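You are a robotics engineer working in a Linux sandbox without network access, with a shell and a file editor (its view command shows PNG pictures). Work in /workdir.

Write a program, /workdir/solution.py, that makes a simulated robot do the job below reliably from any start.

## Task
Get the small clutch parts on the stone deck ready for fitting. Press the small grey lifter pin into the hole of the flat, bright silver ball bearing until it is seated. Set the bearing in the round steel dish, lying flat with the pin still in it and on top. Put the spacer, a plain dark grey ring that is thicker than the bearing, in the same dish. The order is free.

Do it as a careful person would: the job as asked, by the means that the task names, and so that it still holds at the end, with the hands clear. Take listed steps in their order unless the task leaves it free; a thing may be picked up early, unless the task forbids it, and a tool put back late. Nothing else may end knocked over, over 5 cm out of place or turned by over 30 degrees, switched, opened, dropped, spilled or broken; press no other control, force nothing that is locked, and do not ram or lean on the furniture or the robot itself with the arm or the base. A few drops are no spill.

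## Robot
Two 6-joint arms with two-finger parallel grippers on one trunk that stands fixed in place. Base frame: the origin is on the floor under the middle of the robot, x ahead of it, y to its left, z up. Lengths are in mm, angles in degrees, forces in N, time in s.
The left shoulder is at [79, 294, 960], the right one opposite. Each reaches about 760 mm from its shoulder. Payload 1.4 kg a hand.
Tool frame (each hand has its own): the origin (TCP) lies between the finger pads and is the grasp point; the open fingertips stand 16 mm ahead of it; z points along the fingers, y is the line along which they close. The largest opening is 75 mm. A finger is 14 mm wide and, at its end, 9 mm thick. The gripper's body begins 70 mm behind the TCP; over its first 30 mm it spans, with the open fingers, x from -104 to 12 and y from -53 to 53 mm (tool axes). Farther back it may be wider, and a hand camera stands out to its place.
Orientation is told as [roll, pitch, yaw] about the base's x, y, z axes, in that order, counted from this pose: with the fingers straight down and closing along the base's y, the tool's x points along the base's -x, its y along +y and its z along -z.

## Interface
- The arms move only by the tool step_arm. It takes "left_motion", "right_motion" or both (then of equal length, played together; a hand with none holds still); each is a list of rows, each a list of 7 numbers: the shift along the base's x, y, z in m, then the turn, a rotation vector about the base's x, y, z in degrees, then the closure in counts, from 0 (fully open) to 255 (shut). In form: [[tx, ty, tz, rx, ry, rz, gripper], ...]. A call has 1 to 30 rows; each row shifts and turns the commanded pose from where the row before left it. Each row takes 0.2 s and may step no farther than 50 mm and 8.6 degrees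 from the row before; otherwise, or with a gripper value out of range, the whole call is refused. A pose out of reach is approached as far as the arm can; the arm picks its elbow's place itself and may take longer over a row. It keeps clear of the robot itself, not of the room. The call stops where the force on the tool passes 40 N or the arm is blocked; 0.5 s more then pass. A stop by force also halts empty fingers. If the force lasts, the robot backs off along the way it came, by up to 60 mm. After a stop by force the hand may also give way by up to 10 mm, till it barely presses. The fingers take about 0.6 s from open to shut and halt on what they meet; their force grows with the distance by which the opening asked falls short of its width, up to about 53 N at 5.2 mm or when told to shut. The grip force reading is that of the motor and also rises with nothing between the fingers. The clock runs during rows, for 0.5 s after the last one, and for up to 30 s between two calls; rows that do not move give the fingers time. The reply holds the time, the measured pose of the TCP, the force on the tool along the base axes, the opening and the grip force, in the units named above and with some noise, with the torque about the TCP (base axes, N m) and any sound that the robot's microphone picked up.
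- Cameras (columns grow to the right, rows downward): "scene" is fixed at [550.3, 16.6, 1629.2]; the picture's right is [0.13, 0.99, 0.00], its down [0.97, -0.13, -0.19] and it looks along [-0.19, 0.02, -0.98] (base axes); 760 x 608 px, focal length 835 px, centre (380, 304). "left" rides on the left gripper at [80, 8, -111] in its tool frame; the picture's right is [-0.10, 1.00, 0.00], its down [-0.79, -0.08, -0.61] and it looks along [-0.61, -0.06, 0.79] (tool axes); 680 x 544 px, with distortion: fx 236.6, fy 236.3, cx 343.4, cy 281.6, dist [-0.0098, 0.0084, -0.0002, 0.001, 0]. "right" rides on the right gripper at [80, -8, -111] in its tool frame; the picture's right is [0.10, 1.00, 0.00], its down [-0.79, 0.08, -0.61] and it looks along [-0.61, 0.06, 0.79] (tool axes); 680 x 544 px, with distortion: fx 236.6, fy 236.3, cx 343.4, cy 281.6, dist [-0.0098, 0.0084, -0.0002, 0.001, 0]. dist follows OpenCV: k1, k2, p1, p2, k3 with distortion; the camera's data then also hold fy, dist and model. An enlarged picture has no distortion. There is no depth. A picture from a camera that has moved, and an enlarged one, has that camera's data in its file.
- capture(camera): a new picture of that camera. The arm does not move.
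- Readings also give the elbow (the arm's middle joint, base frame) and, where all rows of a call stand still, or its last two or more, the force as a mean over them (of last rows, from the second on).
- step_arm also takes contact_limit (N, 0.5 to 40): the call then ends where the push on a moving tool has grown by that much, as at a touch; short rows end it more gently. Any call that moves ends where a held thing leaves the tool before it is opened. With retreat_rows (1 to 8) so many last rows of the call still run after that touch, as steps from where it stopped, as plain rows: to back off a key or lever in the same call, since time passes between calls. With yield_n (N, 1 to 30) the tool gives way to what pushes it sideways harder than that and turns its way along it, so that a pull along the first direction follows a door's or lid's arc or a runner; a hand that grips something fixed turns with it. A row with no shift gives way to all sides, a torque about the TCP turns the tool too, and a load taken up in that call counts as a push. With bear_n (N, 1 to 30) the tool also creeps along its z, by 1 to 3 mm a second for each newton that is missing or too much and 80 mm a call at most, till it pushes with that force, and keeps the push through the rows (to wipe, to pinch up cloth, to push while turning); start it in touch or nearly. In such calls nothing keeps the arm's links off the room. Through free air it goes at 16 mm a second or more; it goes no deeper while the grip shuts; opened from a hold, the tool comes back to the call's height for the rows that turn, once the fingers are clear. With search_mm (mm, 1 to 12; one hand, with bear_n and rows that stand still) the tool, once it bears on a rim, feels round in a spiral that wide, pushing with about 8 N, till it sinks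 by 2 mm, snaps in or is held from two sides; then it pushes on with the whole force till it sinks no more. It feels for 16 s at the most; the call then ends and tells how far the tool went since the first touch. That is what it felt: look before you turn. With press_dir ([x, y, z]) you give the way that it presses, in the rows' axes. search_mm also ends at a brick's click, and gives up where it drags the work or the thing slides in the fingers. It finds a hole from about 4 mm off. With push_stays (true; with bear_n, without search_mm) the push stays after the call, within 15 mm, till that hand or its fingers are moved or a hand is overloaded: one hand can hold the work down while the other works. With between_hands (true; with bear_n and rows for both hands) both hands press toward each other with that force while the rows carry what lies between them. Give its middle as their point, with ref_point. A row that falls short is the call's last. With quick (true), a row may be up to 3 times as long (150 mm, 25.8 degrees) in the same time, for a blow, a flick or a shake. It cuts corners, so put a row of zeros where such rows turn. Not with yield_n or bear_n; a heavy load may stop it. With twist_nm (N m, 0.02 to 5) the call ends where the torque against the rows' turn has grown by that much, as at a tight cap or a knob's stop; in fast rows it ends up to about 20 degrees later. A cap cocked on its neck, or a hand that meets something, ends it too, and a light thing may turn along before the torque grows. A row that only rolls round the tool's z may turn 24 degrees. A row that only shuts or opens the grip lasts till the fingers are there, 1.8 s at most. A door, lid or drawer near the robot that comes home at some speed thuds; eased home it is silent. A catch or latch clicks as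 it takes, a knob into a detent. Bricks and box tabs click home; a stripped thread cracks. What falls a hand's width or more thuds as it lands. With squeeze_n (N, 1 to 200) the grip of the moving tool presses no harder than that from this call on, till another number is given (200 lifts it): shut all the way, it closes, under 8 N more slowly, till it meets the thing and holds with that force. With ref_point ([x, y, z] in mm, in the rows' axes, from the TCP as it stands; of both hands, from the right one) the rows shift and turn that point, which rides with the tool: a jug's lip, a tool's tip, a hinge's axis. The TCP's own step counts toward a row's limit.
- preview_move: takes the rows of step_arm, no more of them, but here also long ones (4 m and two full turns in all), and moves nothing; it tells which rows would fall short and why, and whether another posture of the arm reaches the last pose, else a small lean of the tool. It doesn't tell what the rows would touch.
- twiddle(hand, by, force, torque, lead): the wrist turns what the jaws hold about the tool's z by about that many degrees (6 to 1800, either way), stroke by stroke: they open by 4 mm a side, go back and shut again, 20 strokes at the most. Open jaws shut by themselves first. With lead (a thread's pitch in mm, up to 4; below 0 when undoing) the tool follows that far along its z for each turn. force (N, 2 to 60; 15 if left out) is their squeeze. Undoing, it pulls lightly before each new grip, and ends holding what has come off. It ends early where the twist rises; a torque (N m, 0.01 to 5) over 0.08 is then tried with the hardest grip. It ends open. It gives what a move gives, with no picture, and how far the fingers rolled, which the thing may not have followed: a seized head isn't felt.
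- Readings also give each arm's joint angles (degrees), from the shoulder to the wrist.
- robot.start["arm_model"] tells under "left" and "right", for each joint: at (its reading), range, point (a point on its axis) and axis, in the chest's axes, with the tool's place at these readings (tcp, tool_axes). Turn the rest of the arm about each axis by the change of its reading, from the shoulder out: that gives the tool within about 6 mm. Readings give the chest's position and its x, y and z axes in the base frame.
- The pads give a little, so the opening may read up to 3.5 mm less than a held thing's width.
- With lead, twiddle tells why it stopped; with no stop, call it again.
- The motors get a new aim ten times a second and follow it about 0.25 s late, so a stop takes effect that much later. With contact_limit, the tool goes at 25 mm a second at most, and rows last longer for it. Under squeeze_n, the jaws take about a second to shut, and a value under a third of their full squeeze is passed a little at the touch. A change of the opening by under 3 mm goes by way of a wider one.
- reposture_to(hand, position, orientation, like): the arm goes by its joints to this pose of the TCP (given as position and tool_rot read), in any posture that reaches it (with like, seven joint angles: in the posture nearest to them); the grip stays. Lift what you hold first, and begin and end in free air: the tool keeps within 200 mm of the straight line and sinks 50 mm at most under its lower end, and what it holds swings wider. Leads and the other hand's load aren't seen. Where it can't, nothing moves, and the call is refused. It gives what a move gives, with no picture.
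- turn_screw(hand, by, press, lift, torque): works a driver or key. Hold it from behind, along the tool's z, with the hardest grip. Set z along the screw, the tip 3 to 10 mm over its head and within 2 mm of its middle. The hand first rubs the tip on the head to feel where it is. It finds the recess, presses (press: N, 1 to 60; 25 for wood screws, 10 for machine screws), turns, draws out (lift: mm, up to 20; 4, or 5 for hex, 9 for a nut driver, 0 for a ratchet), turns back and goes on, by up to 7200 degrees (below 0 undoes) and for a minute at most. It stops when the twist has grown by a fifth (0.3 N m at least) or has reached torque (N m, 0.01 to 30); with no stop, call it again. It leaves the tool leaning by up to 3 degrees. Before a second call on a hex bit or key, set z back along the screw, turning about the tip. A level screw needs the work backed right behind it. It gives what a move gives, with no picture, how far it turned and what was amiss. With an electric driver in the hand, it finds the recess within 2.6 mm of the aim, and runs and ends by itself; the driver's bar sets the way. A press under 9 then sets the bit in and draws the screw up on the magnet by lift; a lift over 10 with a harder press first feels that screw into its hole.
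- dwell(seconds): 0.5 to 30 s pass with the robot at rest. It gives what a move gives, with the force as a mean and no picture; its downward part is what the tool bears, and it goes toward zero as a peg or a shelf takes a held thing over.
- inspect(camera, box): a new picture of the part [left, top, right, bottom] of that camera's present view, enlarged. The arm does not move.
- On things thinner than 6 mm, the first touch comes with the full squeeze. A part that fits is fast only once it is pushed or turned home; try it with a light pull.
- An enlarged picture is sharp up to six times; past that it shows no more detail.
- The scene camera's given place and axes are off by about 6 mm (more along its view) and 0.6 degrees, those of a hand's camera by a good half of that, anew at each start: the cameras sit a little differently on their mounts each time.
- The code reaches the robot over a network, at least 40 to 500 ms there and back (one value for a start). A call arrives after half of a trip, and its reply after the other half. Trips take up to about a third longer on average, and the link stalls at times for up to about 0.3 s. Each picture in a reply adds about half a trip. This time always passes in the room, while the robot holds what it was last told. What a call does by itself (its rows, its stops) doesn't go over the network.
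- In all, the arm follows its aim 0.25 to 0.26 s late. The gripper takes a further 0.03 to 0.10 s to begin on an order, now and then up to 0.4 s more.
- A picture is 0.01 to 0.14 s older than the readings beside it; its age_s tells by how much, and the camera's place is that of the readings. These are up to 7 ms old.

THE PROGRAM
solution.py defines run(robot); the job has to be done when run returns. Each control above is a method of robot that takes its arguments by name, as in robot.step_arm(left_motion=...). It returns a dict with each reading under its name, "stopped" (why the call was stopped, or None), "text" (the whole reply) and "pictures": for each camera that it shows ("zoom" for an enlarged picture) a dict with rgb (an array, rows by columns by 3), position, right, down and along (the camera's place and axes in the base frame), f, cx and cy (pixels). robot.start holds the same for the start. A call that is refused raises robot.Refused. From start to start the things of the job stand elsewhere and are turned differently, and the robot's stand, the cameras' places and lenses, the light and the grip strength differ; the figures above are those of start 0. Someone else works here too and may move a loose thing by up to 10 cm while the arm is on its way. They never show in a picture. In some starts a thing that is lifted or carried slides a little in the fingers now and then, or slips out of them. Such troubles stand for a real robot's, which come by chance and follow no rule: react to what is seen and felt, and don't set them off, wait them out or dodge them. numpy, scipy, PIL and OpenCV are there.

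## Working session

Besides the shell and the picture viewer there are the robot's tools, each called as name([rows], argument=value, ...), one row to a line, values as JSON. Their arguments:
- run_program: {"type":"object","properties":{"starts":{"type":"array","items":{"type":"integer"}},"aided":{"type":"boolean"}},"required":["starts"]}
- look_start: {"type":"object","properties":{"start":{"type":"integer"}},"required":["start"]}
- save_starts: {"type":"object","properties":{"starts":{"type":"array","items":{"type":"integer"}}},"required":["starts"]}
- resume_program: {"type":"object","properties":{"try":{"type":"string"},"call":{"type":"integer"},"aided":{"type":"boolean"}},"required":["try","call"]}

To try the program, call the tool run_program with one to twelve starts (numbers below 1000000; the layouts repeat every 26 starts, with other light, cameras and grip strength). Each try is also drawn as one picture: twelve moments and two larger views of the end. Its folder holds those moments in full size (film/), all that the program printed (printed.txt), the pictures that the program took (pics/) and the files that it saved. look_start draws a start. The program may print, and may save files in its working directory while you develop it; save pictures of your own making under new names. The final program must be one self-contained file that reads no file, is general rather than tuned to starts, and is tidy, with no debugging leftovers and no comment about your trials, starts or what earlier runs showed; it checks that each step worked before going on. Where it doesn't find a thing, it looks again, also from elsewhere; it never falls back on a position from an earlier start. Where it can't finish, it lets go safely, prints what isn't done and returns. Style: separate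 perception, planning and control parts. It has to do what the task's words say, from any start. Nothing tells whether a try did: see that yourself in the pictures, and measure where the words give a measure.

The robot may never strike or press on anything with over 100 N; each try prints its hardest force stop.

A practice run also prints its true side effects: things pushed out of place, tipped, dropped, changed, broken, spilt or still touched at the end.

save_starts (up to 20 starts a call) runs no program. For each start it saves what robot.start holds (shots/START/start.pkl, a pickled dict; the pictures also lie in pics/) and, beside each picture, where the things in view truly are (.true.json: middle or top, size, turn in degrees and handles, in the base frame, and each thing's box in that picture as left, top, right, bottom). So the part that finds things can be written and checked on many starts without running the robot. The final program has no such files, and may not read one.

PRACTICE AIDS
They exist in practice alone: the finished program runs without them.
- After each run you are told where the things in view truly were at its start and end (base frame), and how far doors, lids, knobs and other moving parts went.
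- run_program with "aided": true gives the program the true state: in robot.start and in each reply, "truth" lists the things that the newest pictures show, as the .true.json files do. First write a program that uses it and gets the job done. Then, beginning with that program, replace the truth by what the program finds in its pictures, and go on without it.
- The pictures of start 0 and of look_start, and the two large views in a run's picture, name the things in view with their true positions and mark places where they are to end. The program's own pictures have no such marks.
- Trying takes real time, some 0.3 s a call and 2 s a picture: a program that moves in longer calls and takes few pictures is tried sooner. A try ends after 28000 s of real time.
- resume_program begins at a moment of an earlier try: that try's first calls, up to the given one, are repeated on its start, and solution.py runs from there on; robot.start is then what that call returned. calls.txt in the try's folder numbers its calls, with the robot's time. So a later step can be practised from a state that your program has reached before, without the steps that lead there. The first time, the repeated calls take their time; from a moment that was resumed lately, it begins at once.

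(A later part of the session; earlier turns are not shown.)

run_program(starts=[0,1,2,3], aided=true)

```text
start 0: the program ran to its end; ended at 884 s after 331 calls; force stops 0; side effects: none; picture: runs/016_start0/film.png
truly, at the start (base frame, mm): clutch release bearing middle [460.0, -123.0, 724.0], turned -48.0 degrees; steel parts dish middle [523.0, 166.0, 741.0], turned -120.0 degrees; spacer ring middle [566.0, 5.0, 727.0], turned -31.0 degrees; clutch lifter pin middle [540.0, -130.0, 731.0], turned -90.0 degrees
truly, at the end (base frame, mm): clutch release bearing middle [512.0, 187.0, 738.0], turned -6.0 degrees; steel parts dish middle [523.0, 166.0, 741.0], turned -120.0 degrees; spacer ring middle [553.0, 164.0, 741.0], turned -16.0 degrees; clutch lifter pin middle [512.0, 187.0, 746.0], turned -36.0 degrees; oil bottle middle [782.0, 248.0, 748.0], turned 2.0 degrees; bottle cap middle [806.0, 360.0, 748.0], turned 2.0 degrees; rag middle [490.0, -689.0, 727.0]; clutch cover middle [870.0, -22.0, 781.0], turned -82.0 degrees
truly, parts that move: driver chuck turns from 0 (shut) to 360 (open) degrees: 0 at the start, 0 to 0 on the way, 0 at the end; driver trigger slides from 0 (shut) to 7 (open) mm: -0 at the start, -0 to -0 on the way, -0 at the end
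 with the pin d [ 0.5  0.1  0.1 -0.2  1.2  0.1] lean 22.1 s0.72
 791.7       held pin d [ 0.4  0.1 -0.4 -0.2  0.6  0.1] lean 21.5 s0.74
 791.7    press_home right -> True 
 791.7 deliver right
 791.7 put_down right [c63 [460. -40. 720.] h33 lNone]
 791.7    lift_for [ 438.8 -132.6  750.6] [459.1 -40.6 750.6] <bearing with t [10.5  0.  28.7] t158 s0.72> -> 22 
 795.6       fix [ 1.1 -2.2  0.4 -0.1 -0.1 -0.3] z 124 front 431
 795.6    lower [c63 [460. -40. 720.] h33 lNone]
 795.6       held bearing with the pin d [ 0.   0.  -0.  -0.1  0.1  0. ] lean 22.2 s0.71
 804.4       open_to right 22 gap 22.5 at [460.3 -39.3 750.2] corner z 13.3
 807.5 survey 
 815.1    find_dish  -> <dish [532. 166. 720.] t0 s0.75> 
 815.1    recognise [464. -37. 720.] -> <bearing with t [462.3 -37.5 720.1] t0 s0.85> #92
 815.1    recognise [371.   2. 720.] -> <pin [386.2   4.4 727.8] t79 s0.51> #93
 815.1    recognise [561. 166. 730.] -> <spacer [561.3 165.3 730.2] t0 s0.83> #94
 815.1 take left <bearing with t [462.3 -37.5 720.1] t0 s0.85> [c0 [462.3 -37.5 720.1] h-40 l22]
 825.1       open_to left 25 gap 24.9 at [297.5 499.5 949.4] corner z 212.4
 835.7       fix [ 2.4 -0.6 -1.5  0.2 -0.1  0.1] z 160 front 431
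 835.7    see left <bearing with t [462.3 -37.5 720.1] t0 s0.85> 10 -> <bearing with t [462.3 -37.6 720. ] t0 s0.79> #95
 845.9       fix [ 0.9  1.1 -0.1  0.   0.   0. ] z 119 front 431
 845.9    see left <bearing with t [462.3 -37.6 720. ] t0 s0.79> 5 -> <bearing with t [462.2 -37.2 720. ] t0 s0.84> #96
 850.6    see left <bearing with t [462.2 -37.2 720. ] t0 s0.84> 5 -> <bearing with t [461.3 -37.3 719.9] t0 s0.88> #97
 853.1       open_to left 0 gap 6.4 at [461.2 -36.4 750.5] corner z 13.5
 854.7       open_to left 0 gap 6.4 at [461.2 -36.4 750.5] corner z 13.5
 854.7    see left <bearing with t [461.3 -37.3 719.9] t0 s0.88> 5 -> <bearing with t [461.8 -37.  720.1] t0 s0.79> #98
 854.7 deliver left
 854.7    lift_for [461.2 -36.4 760.5] [519.2 187.1 760.5] <bearing with t [10.7 -0.1 28.5] t158 s0.79> -> 46 
 863.2       fix [-2.1 -1.8  1.  -0.4 -0.  -0.1] z 158 front 431
 863.2    find_dish  -> <dish [533. 166. 720.] t0 s0.51> 
 863.2    lower [c0 [520.  186.8 730. ] h-14 lNone]
 863.2       held bearing with the pin d [ 0.  -0.   0.1  0.1  0.2 -0. ] lean 22.3 s0.74
 880.7       open_to left 22 gap 22.4 at [519.4 187.5 759.8] corner z 22.9
Not done: the pin is not seated in the bearing; the bearing does not lie flat in the dish with the pin on top.
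pictures 128 real 1293

start 1: the program ran to its end; ended at 823 s after 294 calls; force stops 0; side effects: parts dish was pushed out of place; picture: runs/016_start1/film.png
truly, at the start (base frame, mm): clutch release bearing middle [543.0, 22.0, 724.0], turned 73.0 degrees; steel parts dish middle [574.0, 180.0, 741.0], turned 59.0 degrees; spacer ring middle [641.0, -33.0, 727.0], turned 41.0 degrees; clutch lifter pin middle [540.0, -180.0, 731.0], turned -90.0 degrees
truly, at the end (base frame, mm): clutch release bearing middle [601.0, 332.0, 724.0], turned 120.0 degrees; steel parts dish middle [617.0, 204.0, 741.0], turned 22.0 degrees; spacer ring middle [634.0, 188.0, 741.0], turned 9.0 degrees; clutch lifter pin middle [601.0, 331.0, 733.0], turned -22.0 degrees; oil bottle middle [782.0, 198.0, 748.0], turned 2.0 degrees; rag middle [490.0, -739.0, 727.0]; flip-flop middle [912.0, 616.0, 744.0], turned -51.0 degrees
truly, parts that move: driver chuck turns from 0 (shut) to 360 (open) degrees: 0 at the start, 0 to 0 on the way, 0 at the end; driver trigger slides from 0 (shut) to 7 (open) mm: -0 at the start, -0 to -0 on the way, -0 at the end
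at [603.  217.1 762.7] corner z 25.8
 692.5 survey 
 702.1    find_dish  -> <dish [612. 197. 720.] t0 s0.75> 
 702.1    recognise [606. 223. 730.] -> <bearing with t [607.1 217.8 730. ] t0 s0.86> #61
 702.1    recognise [ 770. -106.  720.] -> None #62
 702.1    recognise [629. 181. 730.] -> <spacer [628.8 181.3 730. ] t0 s0.95> #63
 702.1 take left <bearing with t [607.1 217.8 730. ] t0 s0.86> [c0 [607.1 217.8 730. ] h-9 l22]
 712.9       open_to left 25 gap 24.4 at [281.9 543.2 940.4] corner z 203.5
 725.2       fix [-0.7 -1.8  0.1  0.1 -0.  -0.2] z 161 front 415
 725.2    see left <bearing with t [607.1 217.8 730. ] t0 s0.86> 10 -> <bearing with t [610.1 216.3 730.5] t0 s0.64> #64
 737.7       fix [-0.3 -0.4 -0.5  0.1  0.  -0. ] z 129 front 415
 737.7    see left <bearing with t [610.1 216.3 730.5] t0 s0.64> 5 -> <bearing with t [608.8 216.4 732. ] t0 s0.79> #65
 742.8    see left <bearing with t [608.8 216.4 732. ] t0 s0.79> 5 -> <bearing with t [607.3 216.5 732.3] t0 s0.83> #66
 745.7    see left <bearing with t [607.3 216.5 732.3] t0 s0.83> 5 -> <bearing with t [607.9 216.4 733.1] t0 s0.82> #67
 748.5       open_to left 0 gap 6.4 at [605.5 216.7 762.9] corner z 26.0
 750.2       open_to left 0 gap 6.4 at [605.5 216.7 763. ] corner z 26.0
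 750.2    see left <bearing with t [607.9 216.4 733.1] t0 s0.82> 5 -> <bearing with t [607.6 216.4 733.4] t0 s0.78> #68
 770.4     !! left the left tool went since the first touch: [0.6, 0.5, 0.7]
 770.4    press left 20 -> False foot [616.4 215.8 731.1] F [1.83, -0.44, 9.56]
 787.6     !! left the left tool went since the first touch: [0.3, 0.5, -0.1]
 787.6    press left 30 -> False foot [616.6 217.1 731. ] F [-0.05, -0.28, 11.34]
 790.6       held bearing with the pin d [ 0.3 -0.1 -0.3  0.2  0.8 -0.1] lean 22.3 s0.57
 790.6       held pin d [ 0.2 -0.1 -0.7  0.4 -0.3 -0.2] lean 21.3 s0.77
 790.6    press_home left -> False 
Trouble: the pin was loose in the bearing.
 790.6 let_go 
 790.6 put_down left [c0 [590. 320. 720.] h2 lNone]
 790.6    lift_for [608.6 218.5 748.1] [588.6 319.8 748.1] <pin [ 8.9 -0.1 26.7] t159 s0.77> -> 58 
 796.5       fix [ 0.7 -0.4  0.3 -0.3 -0.  -0.1] z 153 front 415
 796.5    lower [c0 [590. 320. 720.] h2 lNone]
 796.5       held pin d [ 0.1  0.  -0.3  0.1 -0.4 -0.1] lean 20.9 s0.77
 819.7       open_to left 22 gap 22.6 at [594.2 321.2 749.6] corner z 12.6
Not done: the pin is not seated in the bearing; the bearing does not lie flat in the dish with the pin on top.
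pictures 100 real 1182

start 2: the program ran to its end; ended at 266 s after 134 calls; force stops 0; side effects: none; picture: runs/016_start2/film.png
truly, at the start (base frame, mm): clutch release bearing middle [555.0, -182.0, 724.0], turned -68.0 degrees; steel parts dish middle [576.0, 130.0, 741.0], turned -91.0 degrees; spacer ring middle [658.0, -107.0, 727.0], turned -56.0 degrees; rag middle [540.0, -689.0, 727.0]
truly, at the end (base frame, mm): clutch release bearing middle [590.0, 150.0, 738.0], turned -30.0 degrees; steel parts dish middle [576.0, 130.0, 741.0], turned -91.0 degrees; spacer ring middle [554.0, 118.0, 741.0], turned -21.0 degrees; rag middle [540.0, -689.0, 727.0]; driver chuck middle [594.0, -780.0, 870.0], turned to 0.0 degrees (shut 0.0, open 360.0)
truly, parts that move: driver chuck turns from 0 (shut) to 360 (open) degrees: 0 at the start, 0 to 0 on the way, 0 at the end; driver trigger slides from 0 (shut) to 7 (open) mm: -0 at the start, -0 to -0 on the way, -0 at the end
1] lean 20.9 s0.75
 163.4    press_home right -> True 
 163.4 deliver right
 163.4 put_down right [c64 [510. -60. 720.] h28 lNone]
 163.4    lift_for [ 558.5 -191.9  749.8] [508.6 -60.7 749.8] <bearing with t [ 9.7 -0.  28.2] t158 s0.65> -> 22 
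 169.3       fix [ 0.5 -2.1 -0.5 -0.2  0.  -0.4] z 124 front 480
 169.3    lower [c64 [510. -60. 720.] h28 lNone]
 169.3       held bearing with the pin d [ 0.2 -0.  -0.1  0.  -1.  -0. ] lean 21.1 s0.61
 181.4       open_to right 22 gap 22.5 at [509.7 -61.3 750.8] corner z 13.8
 184.2 survey 
 191.1    find_dish  -> <dish [586. 123. 720.] t0 s0.62> 
 191.1    recognise [513. -60. 720.] -> <bearing with t [510.9 -59.7 720. ] t0 s0.67> #21
 191.1    recognise [561. 108. 730.] -> <spacer [563.2 112.4 730. ] t0 s0.64> #22
 191.1 take left <bearing with t [510.9 -59.7 720. ] t0 s0.67> [c0 [510.9 -59.7 720. ] h-39 l22]
 200.4       open_to left 25 gap 24.7 at [298.4 499.5 947.1] corner z 210.2
 210.7       fix [ 0.6  0.3 -1.3  0.3  0.1 -0.1] z 161 front 480
 210.7    see left <bearing with t [510.9 -59.7 720. ] t0 s0.67> 10 -> <bearing with t [511.4 -59.8 719.8] t0 s0.73> #23
 220.6       fix [ 0.3 -0.5 -0.6 -0.   0.1 -0. ] z 121 front 480
 220.6    see left <bearing with t [511.4 -59.8 719.8] t0 s0.73> 5 -> <bearing with t [510.8 -59.3 720.4] t0 s0.87> #24
 231.0    see left <bearing with t [510.8 -59.3 720.4] t0 s0.87> 5 -> <bearing with t [510.3 -58.9 720.1] t0 s0.90> #25
 232.8       open_to left 0 gap 6.7 at [509.8 -57.8 750.8] corner z 13.8
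 234.2       open_to left 0 gap 6.7 at [509.8 -57.8 750.9] corner z 13.9
 234.2    see left <bearing with t [510.3 -58.9 720.1] t0 s0.90> 5 -> <bearing with t [511.  -58.7 720.3] t0 s0.82> #26
 234.2 deliver left
 234.2    lift_for [509.8 -57.8 760.6] [596.5 144.2 760.6] <bearing with t [10.1 -0.  28.9] t158 s0.82> -> 46 
 241.4       fix [-0.1 -2.5  1.7 -0.5 -0.2 -0.2] z 160 front 480
 241.4    find_dish  -> <dish [584. 124. 720.] t0 s0.51> 
 241.4    lower [c0 [598.  143.8 730. ] h-16 lNone]
 241.4       held bearing with the pin d [ 0.1 -0.  -0.1  0.1  0.2 -0. ] lean 22.4 s0.76
 254.7       open_to left 23 gap 22.4 at [598.4 142.9 762.2] corner z 25.2
 257.4 survey 
 263.9    find_dish  -> <dish [587. 123. 720.] t0 s0.61> 
 263.9    recognise [604. 149. 730.] -> <bearing with t [600.3 144.8 730. ] t0 s0.67> #28
 263.9    recognise [561. 108. 730.] -> <spacer [563.2 112.3 730. ] t0 s0.64> #29
Done: the bearing with its pin, and the spacer, are in the dish.
pictures 48 real 379

start 3: the program ran to its end; ended at 856 s after 273 calls; force stops 0; side effects: none; picture: runs/016_start3/film.png
truly, at the start (base frame, mm): clutch release bearing middle [568.0, -66.0, 724.0], turned 96.0 degrees; steel parts dish middle [577.0, 228.0, 741.0], turned -59.0 degrees; spacer ring middle [539.0, -2.0, 727.0], turned 40.0 degrees; rag middle [540.0, -689.0, 727.0]
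truly, at the end (base frame, mm): clutch release bearing middle [504.0, -98.0, 724.0], turned 94.0 degrees; steel parts dish middle [577.0, 228.0, 741.0], turned -59.0 degrees; spacer ring middle [605.0, 227.0, 741.0], turned 50.0 degrees; clutch lifter pin middle [503.0, -98.0, 732.0], turned -84.0 degrees
truly, parts that move: driver chuck turns from 0 (shut) to 360 (open) degrees: 0 at the start, 0 to 0 on the way, 0 at the end; driver trigger slides from 0 (shut) to 7 (open) mm: -0 at the start, -0 to -0 on the way, -0 at the end
7  0.1] lean 28.8 s0.40
 656.9       held pin d [11.6  2.7 -9.4  0.  39.2 -0. ] lean 68.6 s0.50
 686.0       open_to left 23 gap 22.4 at [502.8 -96.4 748.5] corner z 16.7
 689.1 survey 
 698.9     !! right stopped in row 3 (right hand): the arm was blocked (forearm on something outside); the commanded pose is now the measured one
Trouble: the right arm was stopped: stopped in row 3 (right hand): the arm was blocked (forearm on something outside); the commanded pose is now the measured one.
 698.9 let_go 
 698.9 survey 
 703.3    find_dish  -> <dish [585. 221. 720.] t0 s0.74> 
 703.3    recognise [ 513. -107.  720.] -> <bearing with t [ 510.6 -106.3  720. ] t0 s0.60> #74
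 703.3    recognise [369.  51. 720.] -> None #75
 703.3    recognise [837. -59. 720.] -> None #76
 703.3    recognise [ 859. -155.  720.] -> None #77
 703.3    recognise [ 757. -328.  720.] -> None #78
 703.3    recognise [377.  11. 720.] -> <bearing [365.5   1.8 733.9] t92 s0.51> #79
 703.3    recognise [375.  98. 720.] -> None #80
 703.3    recognise [855.  86. 720.] -> None #81
 741.5       open_to right 75 gap 74.7 at [ 326.9 -514.   992.3] corner z 255.4
 751.3       fix [-0.1  0.6  0.6  0.1  0.1  0.1] z 233 front 480
 751.3    recognise [ 755. -294.  720.] -> None #82
 751.3    recognise [ 739. -259.  720.] -> <bearing [ 751.9 -261.9  733.9] t88 s0.77> #83
 751.3    recognise [ 771. -255.  720.] -> <bearing [ 786.  -262.4  733.9] t88 s0.54> #84
 751.3    recognise [ 527. -104.  720.] -> None #85
 751.3    recognise [ 751. -327.  720.] -> None #86
 751.3    recognise [ 587. -111.  720.] -> None #87
 751.3    recognise [ 659. -113.  720.] -> None #88
 751.3    recognise [ 608. -114.  720.] -> None #89
 792.8       open_to left 75 gap 74.7 at [295.2 532.  934.6] corner z 197.7
 806.3       fix [-2.4 -2.4  1.1 -0.4 -0.1 -0.2] z 220 front 480
 806.3    recognise [639. 223. 730.] -> None #90
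 806.3    recognise [444.  -6. 720.] -> <bearing [441.   -4.9 733.9] t90 s0.81> #91
 806.3    recognise [ 469. -114.  720.] -> None #92
 806.3    recognise [617. 216. 730.] -> None #93
 806.3    recognise [467. -77. 720.] -> None #94
 806.3    recognise [682. 382. 720.] -> None #95
 806.3    recognise [749. 146. 720.] -> None #96
 844.8       open_to right 75 gap 74.7 at [ 308.1 -509.1  963.1] corner z 226.1
Trouble: a pose is out of the right arm's reach.
 855.7 let_go 
Not done: the pin is not seated in the bearing; the bearing does not lie flat in the dish with the pin on top.
pictures 122 real 1279
```

```bash
cd /workdir && grep -v "recognise\|open_to\|find_dish" runs/016_start0/printed.txt | cut -c1-190
```

```text
  19.8    calibrate_mount left -> True 
  19.8       fix [ 5.4 -2.6 -1.1  1.2 -5.3 -2.8] z 211 front 431
  41.3    calibrate_mount right -> True 
  41.3       fix [13.7 -3.4  2.2 -3.6  2.   2.7] z 209 front 431
  41.3 survey 
  50.8 take left <spacer [575.6   5.3 720.2] t0 s0.94> [c0 [575.6   5.3 720.2] h-30 l30]
  77.4       fix [-1.1  0.3 -1.1  0.2 -0.1 -0.3] z 132 front 431
  77.4    see left <spacer [575.6   5.3 720.2] t0 s0.94> 10 -> <spacer [575.2   5.4 720.5] t0 s0.88> #4
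  84.9       fix [ 0.1  0.9  0.2  0.  -0.   0.1] z 95 front 431
  84.9    see left <spacer [575.2   5.4 720.5] t0 s0.88> 5 -> <spacer [575.3   5.5 720.3] t0 s0.92> #5
  97.7    see left <spacer [575.3   5.5 720.3] t0 s0.92> 5 -> <spacer [575.1   5.  720. ] t0 s0.77> #6
 102.4    see left <spacer [575.1   5.  720. ] t0 s0.77> 5 -> <spacer [574.5   4.  720.4] t0 s0.77> #7
 105.1    see left <spacer [574.5   4.  720.4] t0 s0.77> 5 -> <spacer [574.1   3.7 720.1] t0 s0.78> #8
 109.4    see left <spacer [574.1   3.7 720.1] t0 s0.78> 5 -> <spacer [574.8   4.7 720. ] t0 s0.67> #9
 109.4 deliver left
 109.4    lift_for [571.8   6.4 750.9] [552.7 166.9 750.9] <spacer [ 7.5  0.  19.7] t150 s0.67> -> 46 
 116.8       fix [-2.1 -2.1  0.9 -0.2  0.1 -0.1] z 130 front 431
 116.8    lower [c0 [556. 166. 730.] h-15 lNone]
 116.8       held spacer d [ 0.2 -0.  -0.3  0.   0.1 -0. ] lean 30.2 s0.66
 137.6 survey 
 144.7 fit_pin R(c0 right [c0 [ 550.1 -129.9  720. ] h19 l22] [c0 [ 470.1 -123.1  721. ] h23 lNone])
 144.7 take right <pin [ 550.1 -129.9  720. ] t0 s0.60> [c0 [ 550.1 -129.9  720. ] h19 l22]
 171.3       fix [ 1.9 -0.7  0.7  0.1 -0.  -0.2] z 159 front 431
 171.3    see right <pin [ 550.1 -129.9  720. ] t0 s0.60> 10 -> <pin [ 550.7 -129.7  720. ] t0 s0.69> #15
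 177.5       fix [0.2 0.3 0.1 0.  0.1 0. ] z 118 front 431
 177.5    see right <pin [ 550.7 -129.7  720. ] t0 s0.69> 5 -> <pin [ 550.2 -129.9  720.3] t0 s0.79> #16
 182.2    see right <pin [ 550.2 -129.9  720.3] t0 s0.79> 5 -> <pin [ 549.6 -131.5  720.4] t0 s0.77> #17
 186.4    see right <pin [ 549.6 -131.5  720.4] t0 s0.77> 5 -> <pin [ 551.  -130.7  720.5] t0 s0.65> #18
 186.4    lift_for [ 548.5 -131.7  749.4] [ 467.7 -124.3  749.4] <pin [ 8.2  0.1 27.3] t158 s0.65> -> 22 
 191.5       fix [-0.3 -1.  -1.2 -0.  -0.1  0. ] z 122 front 431
 191.5    see right <bearing [ 470.1 -123.1  720. ] t0 s0.86> 8 -> <bearing [ 469.9 -123.2  720. ] t0 s0.92> #19
 191.5       held pin d [-0.1 -0.1  0.1 -0.1 -0.3  0. ] lean 21.7 s0.74
 202.8    see right <bearing [ 469.9 -123.2  720. ] t0 s0.92> 5 -> <bearing [ 469.8 -124.   720.1] t0 s0.81> #21
 209.7    see right <bearing [ 469.8 -124.   720.1] t0 s0.81> 5 -> <bearing [ 470.2 -124.2  720.2] t0 s0.78> #22
 209.7    line_up right 23.3 -> True off [-0.2  0.6 10.9]
 229.2     !! right the right tool went since the first touch: [0.2, 0.5, -0.4]
 229.2    press right 20 -> False foot [ 480.1 -119.5  725.4] F [-1.18, -0.51, 10.44]
 246.3     !! right the right tool went since the first touch: [0.4, 0.6, -0.1]
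 246.3    press right 30 -> False foot [ 479.6 -117.7  725.2] F [-1.35, -0.83, 11.63]
 248.7       held bearing with the pin d [-0.1  0.   0.   0.1  0.1 -0. ] lean 21.8 s0.45
 248.7       held pin d [ 0.3  0.  -0.7 -0.1 -0.3  0. ] lean 21.4 s0.73
 248.7    press_home right -> False 
 248.7    lift_for [ 452.5 -129.7  749. ] [ 468.4 -125.   749. ] <pin [ 8.3  0.1 26.7] t159 s0.73> -> 22 
 253.5       fix [ 0.1  1.8  0.8 -0.1 -0.1  0.2] z 119 front 431
 253.5    see right <bearing [ 470.2 -124.2  720.2] t0 s0.78> 8 -> None #25
 253.5 find_again right bearing
Trouble: the pin cannot be brought over the bearing in this grip.
 253.5 let_go 
 253.5 put_down right [c0 [ 460. -130.  720.] h23 lNone]
 253.5    lift_for [ 442.8 -133.9  747.8] [ 458.2 -130.8  747.8] <pin [ 8.3  0.1 26.7] t159 s0.73> -> 22 
 270.2       fix [-0.2 -0.3 -0.8  0.1  0.1  0.1] z 123 front 431
 270.2    lower [c0 [ 460. -130.  720.] h23 lNone]
 270.2       held pin d [ 0.1 -0.1  0.3  0.1  0.9 -0.1] lean 22.3 s0.69
 286.6 survey 
 293.6 fit_pin R(c0 right [c0 [ 461.8 -130.1  720. ] h23 l22] [c0 [ 432.7 -139.5  721. ] h23 lNone])
 293.6 take right <pin [ 461.8 -130.1  720. ] t0 s0.64> [c0 [ 461.8 -130.1  720. ] h23 l22]
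 317.1       fix [ 0.5 -1.2  0.6  0.1 -0.  -0.3] z 155 front 431
 317.1    see right <pin [ 461.8 -130.1  720. ] t0 s0.64> 10 -> <pin [ 462.1 -129.8  720. ] t0 s0.75> #33
 329.2       fix [-0.6  1.2 -0.5 -0.1  0.   0.2] z 117 front 431
 329.2    see right <pin [ 462.1 -129.8  720. ] t0 s0.75> 5 -> <pin [ 461.6 -129.9  720.2] t0 s0.78> #34
 335.9    see right <pin [ 461.6 -129.9  720.2] t0 s0.78> 5 -> <pin [ 461.6 -130.1  720.3] t0 s0.79> #35
 340.1    see right <pin [ 461.6 -130.1  720.3] t0 s0.79> 5 -> <pin [ 461.  -129.5  720.5] t0 s0.63> #36
 340.1    lift_for [ 459.2 -130.4  749.2] [ 430.8 -140.5  749.2] <pin [ 8.6  0.1 26.9] t158 s0.63> -> 22 
 344.9       fix [ 0.7 -2.5  0.1  0.1  0.  -0.1] z 121 front 431
 344.9    see right <bearing [ 432.7 -139.5  720. ] t0 s0.87> 8 -> <bearing [ 432.6 -139.7  720.1] t0 s0.88> #37
 344.9       held pin d [-0.3  0.   0.1 -0.1 -1.   0. ] lean 20.9 s0.70
 351.8    see right <bearing [ 432.6 -139.7  720.1] t0 s0.88> 5 -> <bearing [ 432.7 -140.7  720.2] t0 s0.74> #39
 351.8    line_up right 23.3 -> True off [-0.1  0.7 11.1]
 370.9     !! right the right tool went since the first touch: [0.7, 0.6, -0.4]
 370.9    press right 20 -> False foot [ 441.5 -136.7  725.9] F [-1.39, -0.64, 10.7]
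 387.9     !! right the right tool went since the first touch: [0.3, 0.4, 0.0]
 387.9    press right 30 -> False foot [ 441.8 -136.2  726.1] F [-1.03, -0.65, 11.61]
 390.6       held bearing with the pin d [ 0.1 -0.1 -0.   0.2  0.7 -0.1] lean 21.7 s0.36
 390.6       held pin d [ 0.2 -0.1  0.   0.   1.2 -0. ] lean 22.2 s0.71
 390.6    press_home right -> False 
 390.6    lift_for [ 433.3 -140.1  749.5] [ 430.6 -141.7  749.5] <pin [ 8.5  0.  27.1] t158 s0.71> -> 22 
 393.3       fix [-0.5  1.8  0.1  0.  -0.1  0.2] z 123 front 431
 393.3    see right <bearing [ 432.7 -140.7  720.2] t0 s0.74> 8 -> <bearing [ 433.8 -138.9  720.2] t0 s0.93> #42
 393.3       held pin d [-0.   0.  -0.1  0.1 -0.4 -0. ] lean 21.8 s0.69
 406.4    see right <bearing [ 433.8 -138.9  720.2] t0 s0.93> 5 -> <bearing [ 433.8 -138.7  720.1] t0 s0.76> #44
 406.4    line_up right 23.2 -> True off [ 0.9 -0.  11.9]
 425.2     !! right the right tool went since the first touch: [0.6, 0.6, -0.6]
 425.2    press right 20 -> False foot [ 439.8 -136.2  726. ] F [-1.5, -0.72, 10.85]
 442.3     !! right the right tool went since the first touch: [0.2, 0.4, -0.1]
 442.3    press right 30 -> False foot [ 439.5 -135.3  725.8] F [-1.45, -0.55, 11.67]
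 445.0       held bearing with the pin d [-0.  -0.1  0.   0.1  0.1 -0. ] lean 21.9 s0.36
 445.0       held pin d [ 0.1 -0.   0.1  0.1  0.5 -0. ] lean 22.3 s0.71
 445.0    press_home right -> False 
 445.0    lift_for [ 432.5 -139.2  749.3] [ 431.8 -139.7  749.3] <pin [ 8.6 -0.  27. ] t158 s0.71> -> 22 
 447.7       fix [ 0.3 -0.8  0.2  0.   0.1 -0.3] z 119 front 431
 447.7    see right <bearing [ 433.8 -138.7  720.1] t0 s0.76> 8 -> <bearing [ 435.4 -138.1  720.1] t0 s0.92> #47
 447.7       held pin d [-0.2  0.   0.   0.1 -0.7 -0. ] lean 21.6 s0.69
 455.1    see right <bearing [ 435.4 -138.1  720.1] t0 s0.92> 5 -> <bearing [ 435.2 -137.2  720.7] t0 s0.77> #49
 466.1    see right <bearing [ 435.2 -137.2  720.7] t0 s0.77> 5 -> <bearing [ 435.3 -137.9  720.7] t0 s0.77> #50
 468.8    see right <bearing [ 435.3 -137.9  720.7] t0 s0.77> 5 -> <bearing [ 435.3 -137.9  720.8] t0 s0.77> #51
 468.8    line_up right 23.4 -> True off [-0.5  0.1 11.4]
 487.9     !! right the right tool went since the first touch: [0.6, 0.5, -0.5]
 487.9    press right 20 -> False foot [ 443.  -134.9  726.4] F [-1.51, -0.8, 10.65]
 505.0     !! right the right tool went since the first touch: [0.2, 0.5, 0.0]
 505.0    press right 30 -> False foot [ 443.2 -134.2  726.3] F [-1.29, -0.7, 11.61]
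 507.7       held bearing with the pin d [ 0.1 -0.  -0.   0.   0.4 -0. ] lean 22.0 s0.34
 507.7       held pin d [ 0.2 -0.  -0.  -0.   0.9  0. ] lean 22.5 s0.71
 507.7    press_home right -> False 
 507.7    lift_for [ 433.2 -138.   750. ] [ 433.1 -139.   750. ] <pin [ 8.6 -0.  27. ] t158 s0.71> -> 22 
 510.4       fix [ 0.1  0.1  0.1 -0.  -0.   0.1] z 118 front 431
 510.4    see right <bearing [ 435.3 -137.9  720.8] t0 s0.77> 8 -> <bearing [ 436.5 -137.4  720.4] t0 s0.88> #54
 510.4       held pin d [-0.1  0.   0.   0.1 -0.4 -0. ] lean 22.1 s0.68
 519.4    see right <bearing [ 436.5 -137.4  720.4] t0 s0.88> 5 -> <bearing [ 437.3 -138.   720.7] t0 s0.75> #56
 526.2    see right <bearing [ 437.3 -138.   720.7] t0 s0.75> 5 -> <bearing [ 437.8 -138.3  721. ] t0 s0.76> #57
 526.2    line_up right 23.4 -> True off [-0.4 -0.5 10.9]
 545.2     !! right the right tool went since the first touch: [0.5, 0.9, -0.5]
 545.2    press right 20 -> False foot [ 446.  -134.2  726.2] F [-1.42, -0.62, 10.7]
 562.3     !! right the right tool went since the first touch: [0.1, 0.2, 0.0]
 562.3    press right 30 -> False foot [ 446.  -133.7  726.2] F [-1.29, -0.5, 11.68]
 565.0       held bearing with the pin d [-0.1 -0.   0.2 -0.  -0.2  0. ] lean 21.9 s0.38
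 565.0       held pin d [ 0.  -0.   0.2  0.   0.4 -0. ] lean 22.5 s0.78
 565.0    press_home right -> False 
 565.0    lift_for [ 436.5 -138.6  750.3] [ 435.5 -139.5  750.3] <pin [ 8.5 -0.1 27.2] t158 s0.78> -> 22 
 567.7       fix [-0.4  0.5  0.1 -0.   0.   0.1] z 120 front 431
 567.7    see right <bearing [ 437.8 -138.3  721. ] t0 s0.76> 8 -> <bearing [ 438.  -136.7  720.4] t0 s0.89> #60
 567.7       held pin d [-0.2 -0.   0.2  0.1 -0.3 -0. ] lean 22.2 s0.77
 581.1    see right <bearing [ 438.  -136.7  720.4] t0 s0.89> 5 -> <bearing [ 438.1 -135.9  720.8] t0 s0.77> #62
 581.1    line_up right 23.2 -> True off [ 0.4 -0.4 10.7]
 600.2     !! right the right tool went since the first touch: [0.6, 0.6, -0.5]
 600.2    press right 20 -> False foot [ 445.8 -132.9  726.2] F [-1.41, -0.77, 10.59]
 617.3     !! right the right tool went since the first touch: [0.2, 0.4, 0.0]
 617.3    press right 30 -> False foot [ 446.2 -132.8  726. ] F [-0.93, -0.65, 11.69]
 620.1       held bearing with the pin d [ 0.   0.   0.   0.2  0.3 -0.1] lean 22.5 s0.37
 620.1       held pin d [ 0.1  0.  -0.1  0.1  0.5 -0. ] lean 22.6 s0.74
 620.1    press_home right -> False 
 620.1    lift_for [ 435.8 -136.8  750.3] [ 435.7 -137.3  750.3] <pin [ 8.4 -0.1 27.3] t157 s0.74> -> 22 
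 622.7       fix [ 0.2 -0.  -0.  -0.  -0.   0. ] z 118 front 431
 622.7    see right <bearing [ 438.1 -135.9  720.8] t0 s0.77> 8 -> <bearing [ 439.4 -135.9  720.4] t0 s0.90> #65
 622.7       held pin d [-0.  -0.1  0.   0.1 -0.1 -0.1] lean 22.6 s0.74
 629.9    see right <bearing [ 439.4 -135.9  720.4] t0 s0.90> 5 -> <bearing [ 440.  -136.1  720.8] t0 s0.76> #67
 629.9    line_up right 23.5 -> True off [-0.7 -0.  10.5]
 648.9     !! right the right tool went since the first touch: [0.5, 0.6, -0.5]
 648.9    press right 20 -> False foot [ 447.2 -131.6  726. ] F [-1.48, -0.8, 10.65]
 666.0     !! right the right tool went since the first touch: [0.2, 0.3, 0.0]
 666.0    press right 30 -> False foot [ 447.  -130.2  726.4] F [-1.27, -0.74, 11.71]
 668.6       held bearing with the pin d [-0.   0.   0.   0.  -0.1 -0. ] lean 22.5 s0.37
 668.6       held pin d [ 0.1  0.  -0.1 -0.   0.1  0. ] lean 22.7 s0.76
 668.6    press_home right -> False 
Trouble: the pin does not go into the bearing.
 668.6 let_go 
 668.6 put_down right [c0 [ 490. -110.  720.] h24 lNone]
 668.6    lift_for [ 442.2 -134.2  748.4] [ 487.6 -111.4  748.4] <pin [ 8.5 -0.1 27.2] t157 s0.76> -> 22 
 671.3       fix [ 0.1 -0.5  0.1  0.   0.1 -0.2] z 119 front 431
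 671.3    lower [c0 [ 490. -110.  720.] h24 lNone]
 671.3       held pin d [ 0.  -0.  -0.1 -0.   0.1  0. ] lean 22.8 s0.68
 683.3 survey 
 690.5 fit_pin R(c0 right [c0 [ 491.3 -109.   720. ] h24 l22] [c0 [ 441.7 -134.8  721. ] h23 lNone])
 690.5 take right <pin [ 491.3 -109.   720. ] t0 s0.67> [c0 [ 491.3 -109.   720. ] h24 l22]
 702.4     !! right stopped in row 2 (right hand): the arm was blocked (forearm on something outside); the commanded pose is now the measured one
Trouble: the right arm was stopped: stopped in row 2 (right hand): the arm was blocked (forearm on something outside); the commanded pose is now the measured one.
 702.4 let_go 
 702.4 survey 
 704.7 fit_pin R(c0 right [c0 [ 491.3 -109.   720. ] h24 l22] [c0 [ 441.7 -134.8  721. ] h23 lNone])
 704.7 take right <pin [ 491.3 -109.   720. ] t0 s0.66> [c0 [ 491.3 -109.   720. ] h24 l22]
 724.9       fix [-1.   1.  -0.  -0.  -0.   0.2] z 155 front 431
 724.9    see right <pin [ 491.3 -109.   720. ] t0 s0.66> 10 -> <pin [ 491.4 -108.9  720.3] t0 s0.77> #79
 739.7       fix [ 0.2  0.7 -0.3 -0.   0.1  0. ] z 117 front 431
 739.7    see right <pin [ 491.4 -108.9  720.3] t0 s0.77> 5 -> <pin [ 490.8 -109.1  720.3] t0 s0.76> #80
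 746.4    see right <pin [ 490.8 -109.1  720.3] t0 s0.76> 5 -> <pin [ 490.1 -109.5  719.9] t0 s0.80> #81
 757.5    see right <pin [ 490.1 -109.5  719.9] t0 s0.80> 5 -> <pin [ 491.1 -108.3  720.3] t0 s0.83> #82
 760.1    see right <pin [ 491.1 -108.3  720.3] t0 s0.83> 5 -> <pin [ 490.1 -108.5  720.2] t0 s0.82> #83
 764.3    see right <pin [ 490.1 -108.5  720.2] t0 s0.82> 5 -> <pin [ 491.  -108.8  720.2] t0 s0.64> #84
 764.3    lift_for [ 489.4 -109.6  751. ] [ 440.1 -135.5  751. ] <pin [ 9.6  0.1 28.4] t158 s0.64> -> 22 
 769.0       fix [-0.1 -0.2 -0.5  0.1 -0.   0. ] z 125 front 431
 769.0    see right <bearing [ 441.7 -134.8  720. ] t0 s0.88> 8 -> <bearing [ 441.5 -134.7  720.1] t0 s0.95> #85
 769.0       held pin d [ 0.  -0.1 -0.7  0.1 -1.2 -0. ] lean 20.8 s0.73
 782.3    see right <bearing [ 441.5 -134.7  720.1] t0 s0.95> 5 -> <bearing [ 440.5 -133.4  719.8] t0 s0.80> #87
 785.0    see right <bearing [ 440.5 -133.4  719.8] t0 s0.80> 5 -> <bearing [ 440.2 -132.9  719.8] t0 s0.76> #88
 785.0    line_up right 23.4 -> True off [ 0.6 -0.7 11.1]
 789.2     !! right the right tool went since the first touch: [-1.1, -0.5, -1.1]
 789.2     !! right heard: snap
 789.2     !! right stopped in row 5 (right hand): it sank and bears again, or is held from two sides; the commanded pose is now the measured one
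 789.2    press right 20 -> True foot [ 439.4 -133.7  721.1] F [-3.48, -2.01, 8.91]
 791.7       held bearing with the pin d [ 0.5  0.1  0.1 -0.2  1.2  0.1] lean 22.1 s0.72
 791.7       held pin d [ 0.4  0.1 -0.4 -0.2  0.6  0.1] lean 21.5 s0.74
 791.7    press_home right -> True 
 791.7 deliver right
 791.7 put_down right [c63 [460. -40. 720.] h33 lNone]
 791.7    lift_for [ 438.8 -132.6  750.6] [459.1 -40.6 750.6] <bearing with t [10.5  0.  28.7] t158 s0.72> -> 22 
 795.6       fix [ 1.1 -2.2  0.4 -0.1 -0.1 -0.3] z 124 front 431
 795.6    lower [c63 [460. -40. 720.] h33 lNone]
 795.6       held bearing with the pin d [ 0.   0.  -0.  -0.1  0.1  0. ] lean 22.2 s0.71
 807.5 survey 
 815.1 take left <bearing with t [462.3 -37.5 720.1] t0 s0.85> [c0 [462.3 -37.5 720.1] h-40 l22]
 835.7       fix [ 2.4 -0.6 -1.5  0.2 -0.1  0.1] z 160 front 431
 835.7    see left <bearing with t [462.3 -37.5 720.1] t0 s0.85> 10 -> <bearing with t [462.3 -37.6 720. ] t0 s0.79> #95
 845.9       fix [ 0.9  1.1 -0.1  0.   0.   0. ] z 119 front 431
 845.9    see left <bearing with t [462.3 -37.6 720. ] t0 s0.79> 5 -> <bearing with t [462.2 -37.2 720. ] t0 s0.84> #96
 850.6    see left <bearing with t [462.2 -37.2 720. ] t0 s0.84> 5 -> <bearing with t [461.3 -37.3 719.9] t0 s0.88> #97
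 854.7    see left <bearing with t [461.3 -37.3 719.9] t0 s0.88> 5 -> <bearing with t [461.8 -37.  720.1] t0 s0.79> #98
 854.7 deliver left
 854.7    lift_for [461.2 -36.4 760.5] [519.2 187.1 760.5] <bearing with t [10.7 -0.1 28.5] t158 s0.79> -> 46 
 863.2       fix [-2.1 -1.8  1.  -0.4 -0.  -0.1] z 158 front 431
 863.2    lower [c0 [520.  186.8 730. ] h-14 lNone]
 863.2       held bearing with the pin d [ 0.  -0.   0.1  0.1  0.2 -0. ] lean 22.3 s0.74
Not done: the pin is not seated in the bearing; the bearing does not lie flat in the dish with the pin on top.
pictures 128 real 1293
```

```bash
cd /workdir && for s in 1 2 3; do echo == $s; grep -A0 "line_up\|press\|!!\|Trouble\|held" runs/016_start$s/printed.txt | cut -c1-170; done
```

```text
== 1
 119.5       held spacer d [-0.1  0.1  0.3 -0.8 -0.8  0.8] lean 45.2 s0.69
--
 193.4       held pin d [-0.2 -0.1  0.2  0.2 -0.2 -0.1] lean 26.0 s0.75
--
 203.4    line_up right 33.5 -> True off [-0.1 -0.3 10.8]
 223.2     !! right the right tool went since the first touch: [0.3, 0.6, -1.2]
 223.2    press right 20 -> False foot [545.1  20.1 724.2] F [-0.4, -0.46, 9.69]
 240.3     !! right the right tool went since the first touch: [0.3, 0.5, 0.0]
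 240.3    press right 30 -> False foot [545.1  20.6 724.3] F [-1.11, -0.9, 11.41]
 242.9       held bearing with the pin d [-0.   0.1 -0.1 -0.  -0.   0. ] lean 26.0 s0.50
 242.9       held pin d [-0.3  0.2 -0.2 -0.3 -1.3  0.1] lean 24.7 s0.74
 242.9    press_home right -> False 
--
 245.8     !! right heard: snap
--
Trouble: the pin cannot be brought over the bearing in this grip.
--
 261.1       held pin d [ 0.3 -0.  -0.3 -0.3  0.3  0.1] lean 25.0 s0.70
--
 357.3     !! left the left tool went since the first touch: [0.7, -0.1, -0.3]
 357.3    press left 20 -> False foot [501.1  -7.3 717.7] F [-2.42, 1.6, 10.37]
 374.5     !! left the left tool went since the first touch: [0.4, 0.0, 0.1]
 374.5    press left 30 -> False foot [502.4  -7.8 717.6] F [-2.02, 0.8, 11.42]
 377.1       held bearing with the pin d [ 0.5  0.  -0.9  0.3  2.5 -0.1] lean 24.3 s0.66
 377.1       held pin d [-0.2  0.1  0.3  0.1  2.8 -0. ] lean 24.6 s0.67
 377.1    press_home left -> True 
--
 398.1       held bearing with the pin d [ 0.5 -0.  -0.1 -0.   2.   0. ] lean 26.3 s0.67
--
 502.1     !! left the left tool went since the first touch: [0.1, 0.6, 0.0]
 502.1    press left 20 -> False foot [606.9 209.3 730.8] F [2.21, -0.39, 9.46]
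 519.3     !! left the left tool went since the first touch: [0.2, 0.6, -0.2]
 519.3    press left 30 -> False foot [606.8 208.7 730.7] F [-0.44, -0.4, 11.31]
 522.1       held bearing with the pin d [ 0.9  0.  -0.9  0.4  3.  -0.2] lean 24.8 s0.62
 522.1       held pin d [ 0.2  0.1  0.   0.2  2.8 -0.1] lean 24.6 s0.69
 522.1    press_home left -> True 
--
 527.3       held bearing with the pin d [ 0.8 -0.   0.9  0.1  0.9 -0. ] lean 25.6 s0.64
--
 648.7     !! left the left tool went since the first touch: [0.7, 0.5, -0.4]
 648.7    press left 20 -> False foot [618.5 217.4 730.9] F [1.18, -0.35, 9.59]
 665.9     !! left the left tool went since the first touch: [0.2, 0.6, -0.1]
 665.9    press left 30 -> False foot [618.9 218.6 731. ] F [-0.24, -0.54, 11.18]
 668.9       held bearing with the pin d [ 0.9 -0.1 -0.5  0.3  3.6 -0.2] lean 25.7 s0.61
 668.9       held pin d [ 0.3  0.  -0.2  0.2  2.2 -0.1] lean 24.3 s0.72
 668.9    press_home left -> True 
--
 671.9       held bearing with the pin d [ 0.2  0.1 -0.4  0.1 -0.2 -0. ] lean 25.5 s0.62
--
 770.4     !! left the left tool went since the first touch: [0.6, 0.5, 0.7]
 770.4    press left 20 -> False foot [616.4 215.8 731.1] F [1.83, -0.44, 9.56]
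 787.6     !! left the left tool went since the first touch: [0.3, 0.5, -0.1]
 787.6    press left 30 -> False foot [616.6 217.1 731. ] F [-0.05, -0.28, 11.34]
 790.6       held bearing with the pin d [ 0.3 -0.1 -0.3  0.2  0.8 -0.1] lean 22.3 s0.57
 790.6       held pin d [ 0.2 -0.1 -0.7  0.4 -0.3 -0.2] lean 21.3 s0.77
 790.6    press_home left -> False 
Trouble: the pin was loose in the bearing.
--
 796.5       held pin d [ 0.1  0.  -0.3  0.1 -0.4 -0.1] lean 20.9 s0.77
== 2
  82.4       held spacer d [-0.2  0.   0.3  0.1 -0.2 -0.1] lean 37.3 s0.61
--
 146.0       held pin d [-0.2  0.1 -0.2 -0.1 -1.3  0. ] lean 20.8 s0.78
--
 157.2    line_up right 12.2 -> True off [ 0.5 -0.3 12.1]
 161.2     !! right the right tool went since the first touch: [-3.8, -0.9, -0.7]
 161.2     !! right heard: snap
 161.2     !! right stopped in row 5 (right hand): it sank and bears again, or is held from two sides; the commanded pose is now the measured one
 161.2    press right 20 -> True foot [ 556.1 -191.5  722. ] F [-7.7, -1.62, 8.24]
 163.4       held bearing with the pin d [ 0.1 -0.   0.4  0.1  1.2 -0. ] lean 22.0 s0.65
 163.4       held pin d [ 0.  -0.1  0.   0.1  0.1 -0.1] lean 20.9 s0.75
 163.4    press_home right -> True 
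--
 169.3       held bearing with the pin d [ 0.2 -0.  -0.1  0.  -1.  -0. ] lean 21.1 s0.61
--
 241.4       held bearing with the pin d [ 0.1 -0.  -0.1  0.1  0.2 -0. ] lean 22.4 s0.76
== 3
 127.2       held spacer d [ 1.1  0.1 -1.3  0.   1.  -0. ] lean 23.4 s0.79
--
 305.4       held pin d [-0.1 -0.   0.1  0.1  0.  -0.1] lean 22.3 s0.76
--
 318.5    line_up right 23.7 -> True off [0.2 0.1 9.6]
 338.6     !! right the right tool went since the first touch: [0.0, 0.2, -0.4]
 338.6    press right 20 -> False foot [583.4 -70.5 725.7] F [-1.07, -0.73, 9.57]
 355.7     !! right the right tool went since the first touch: [-0.2, 0.2, -0.1]
 355.7    press right 30 -> False foot [583.5 -69.7 725.4] F [-1.1, -0.94, 11.03]
 358.1       held bearing with the pin d [ 5.9 -0.1  4.9 -0.5 -0.1  0.2] lean 22.2 s0.46
 358.1       held pin d [-0.1 -0.1 -0.1  0.1 -0.  -0.1] lean 22.2 s0.80
 358.1    press_home right -> False 
--
 363.0     !! right heard: snap
--
Trouble: the pin cannot be brought over the bearing in this grip.
--
 388.8       held pin d [ 0.2  0.  -0.3 -0.   0.3  0. ] lean 22.5 s0.81
--
Trouble: the spacer is out of reach.
--
 643.7     !! left the left tool went since the first touch: [1.2, -1.3, -0.1]
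 643.7     !! left stopped in row 5 (left hand): the arm was blocked; the commanded pose is now the measured one
 643.7    press left 20 -> False foot [ 537.  -121.4  721.9] F [-0.41, 0.03, 9.05]
 649.0     !! left the left tool went since the first touch: [6.8, -5.9, -1.2]
 649.0    press left 30 -> False foot [ 551.5 -133.7  719.3] F [-3.79, 3.05, 7.06]
 651.4       held bearing with the pin d [-1.6  0.4 -1.3 -0.2  2.6  0.1] lean 32.6 s0.41
 651.4       held pin d [-0.1 -0.2 -0.8  0.1 -0.6 -0.1] lean 29.5 s0.45
 651.4    press_home left -> False 
Trouble: the pin was loose in the bearing.
--
 656.9       held pin d [ 0.1  2.6  0.5 -0.2 -0.7  0.1] lean 28.8 s0.40
 656.9       held pin d [11.6  2.7 -9.4  0.  39.2 -0. ] lean 68.6 s0.50
--
 698.9     !! right stopped in row 3 (right hand): the arm was blocked (forearm on something outside); the commanded pose is now the measured one
Trouble: the right arm was stopped: stopped in row 3 (right hand): the arm was blocked (forearm on something outside); the commanded pose is now the measured one.
--
Trouble: a pose is out of the right arm's reach.
```

```bash
cd /workdir && sed -n 60,100p runs/016_start0/calls.txt | cut -c1-260; ls runs/016_start0/pics | head -50; ls runs/016_start0/film
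```

```text
60 141.0 s step_arm
61 144.7 s step_arm
62 145.0 s capture
63 147.0 s inspect
64 147.8 s inspect
65 153.1 s inspect
66 159.0 s inspect
67 161.8 s step_arm
68 165.5 s step_arm
69 169.0 s step_arm
70 171.3 s step_arm
71 171.7 s capture
72 173.6 s inspect
73 177.5 s step_arm
74 177.9 s capture
75 179.7 s inspect
76 182.2 s step_arm
77 182.6 s inspect
78 184.7 s step_arm
79 186.4 s step_arm
80 186.7 s inspect
81 189.1 s step_arm
82 191.5 s step_arm
83 191.9 s capture
84 193.5 s inspect
85 194.1 s inspect
86 196.5 s step_arm
87 198.6 s step_arm
88 200.7 s step_arm
89 202.8 s step_arm
90 203.2 s inspect
91 205.5 s step_arm
92 207.6 s step_arm
93 209.7 s step_arm
94 210.1 s inspect
95 229.2 s step_arm
96 246.3 s step_arm
97 248.7 s step_arm
98 249.1 s inspect
99 251.4 s step_arm
100 253.5 s step_arm
000_left.json
000_left.png
000_right.json
000_right.png
000_scene.json
000_scene.png
004_scene.json
004_scene.png
011_zoom.json
011_zoom.png
012_left.json
012_left.png
022_zoom.json
022_zoom.png
023_right.json
023_right.png
027_scene.json
027_scene.png
028_zoom.json
028_zoom.png
029_zoom.json
029_zoom.png
030_zoom.json
030_zoom.png
032_zoom.json
032_zoom.png
039_left.json
039_left.png
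040_zoom.json
040_zoom.png
044_left.json
044_left.png
045_zoom.json
045_zoom.png
053_zoom.json
053_zoom.png
057_zoom.json
057_zoom.png
059_zoom.json
059_zoom.png
063_zoom.json
063_zoom.png
067_left.json
067_left.png
068_zoom.json
068_zoom.png
081_scene.json
081_scene.png
082_zoom.json
082_zoom.png
00_0s.png
01_36s.png
02_59s.png
03_103s.png
04_145s.png
05_206s.png
06_270s.png
07_371s.png
08_545s.png
09_705s.png
10_785s.png
11_884s.png
```

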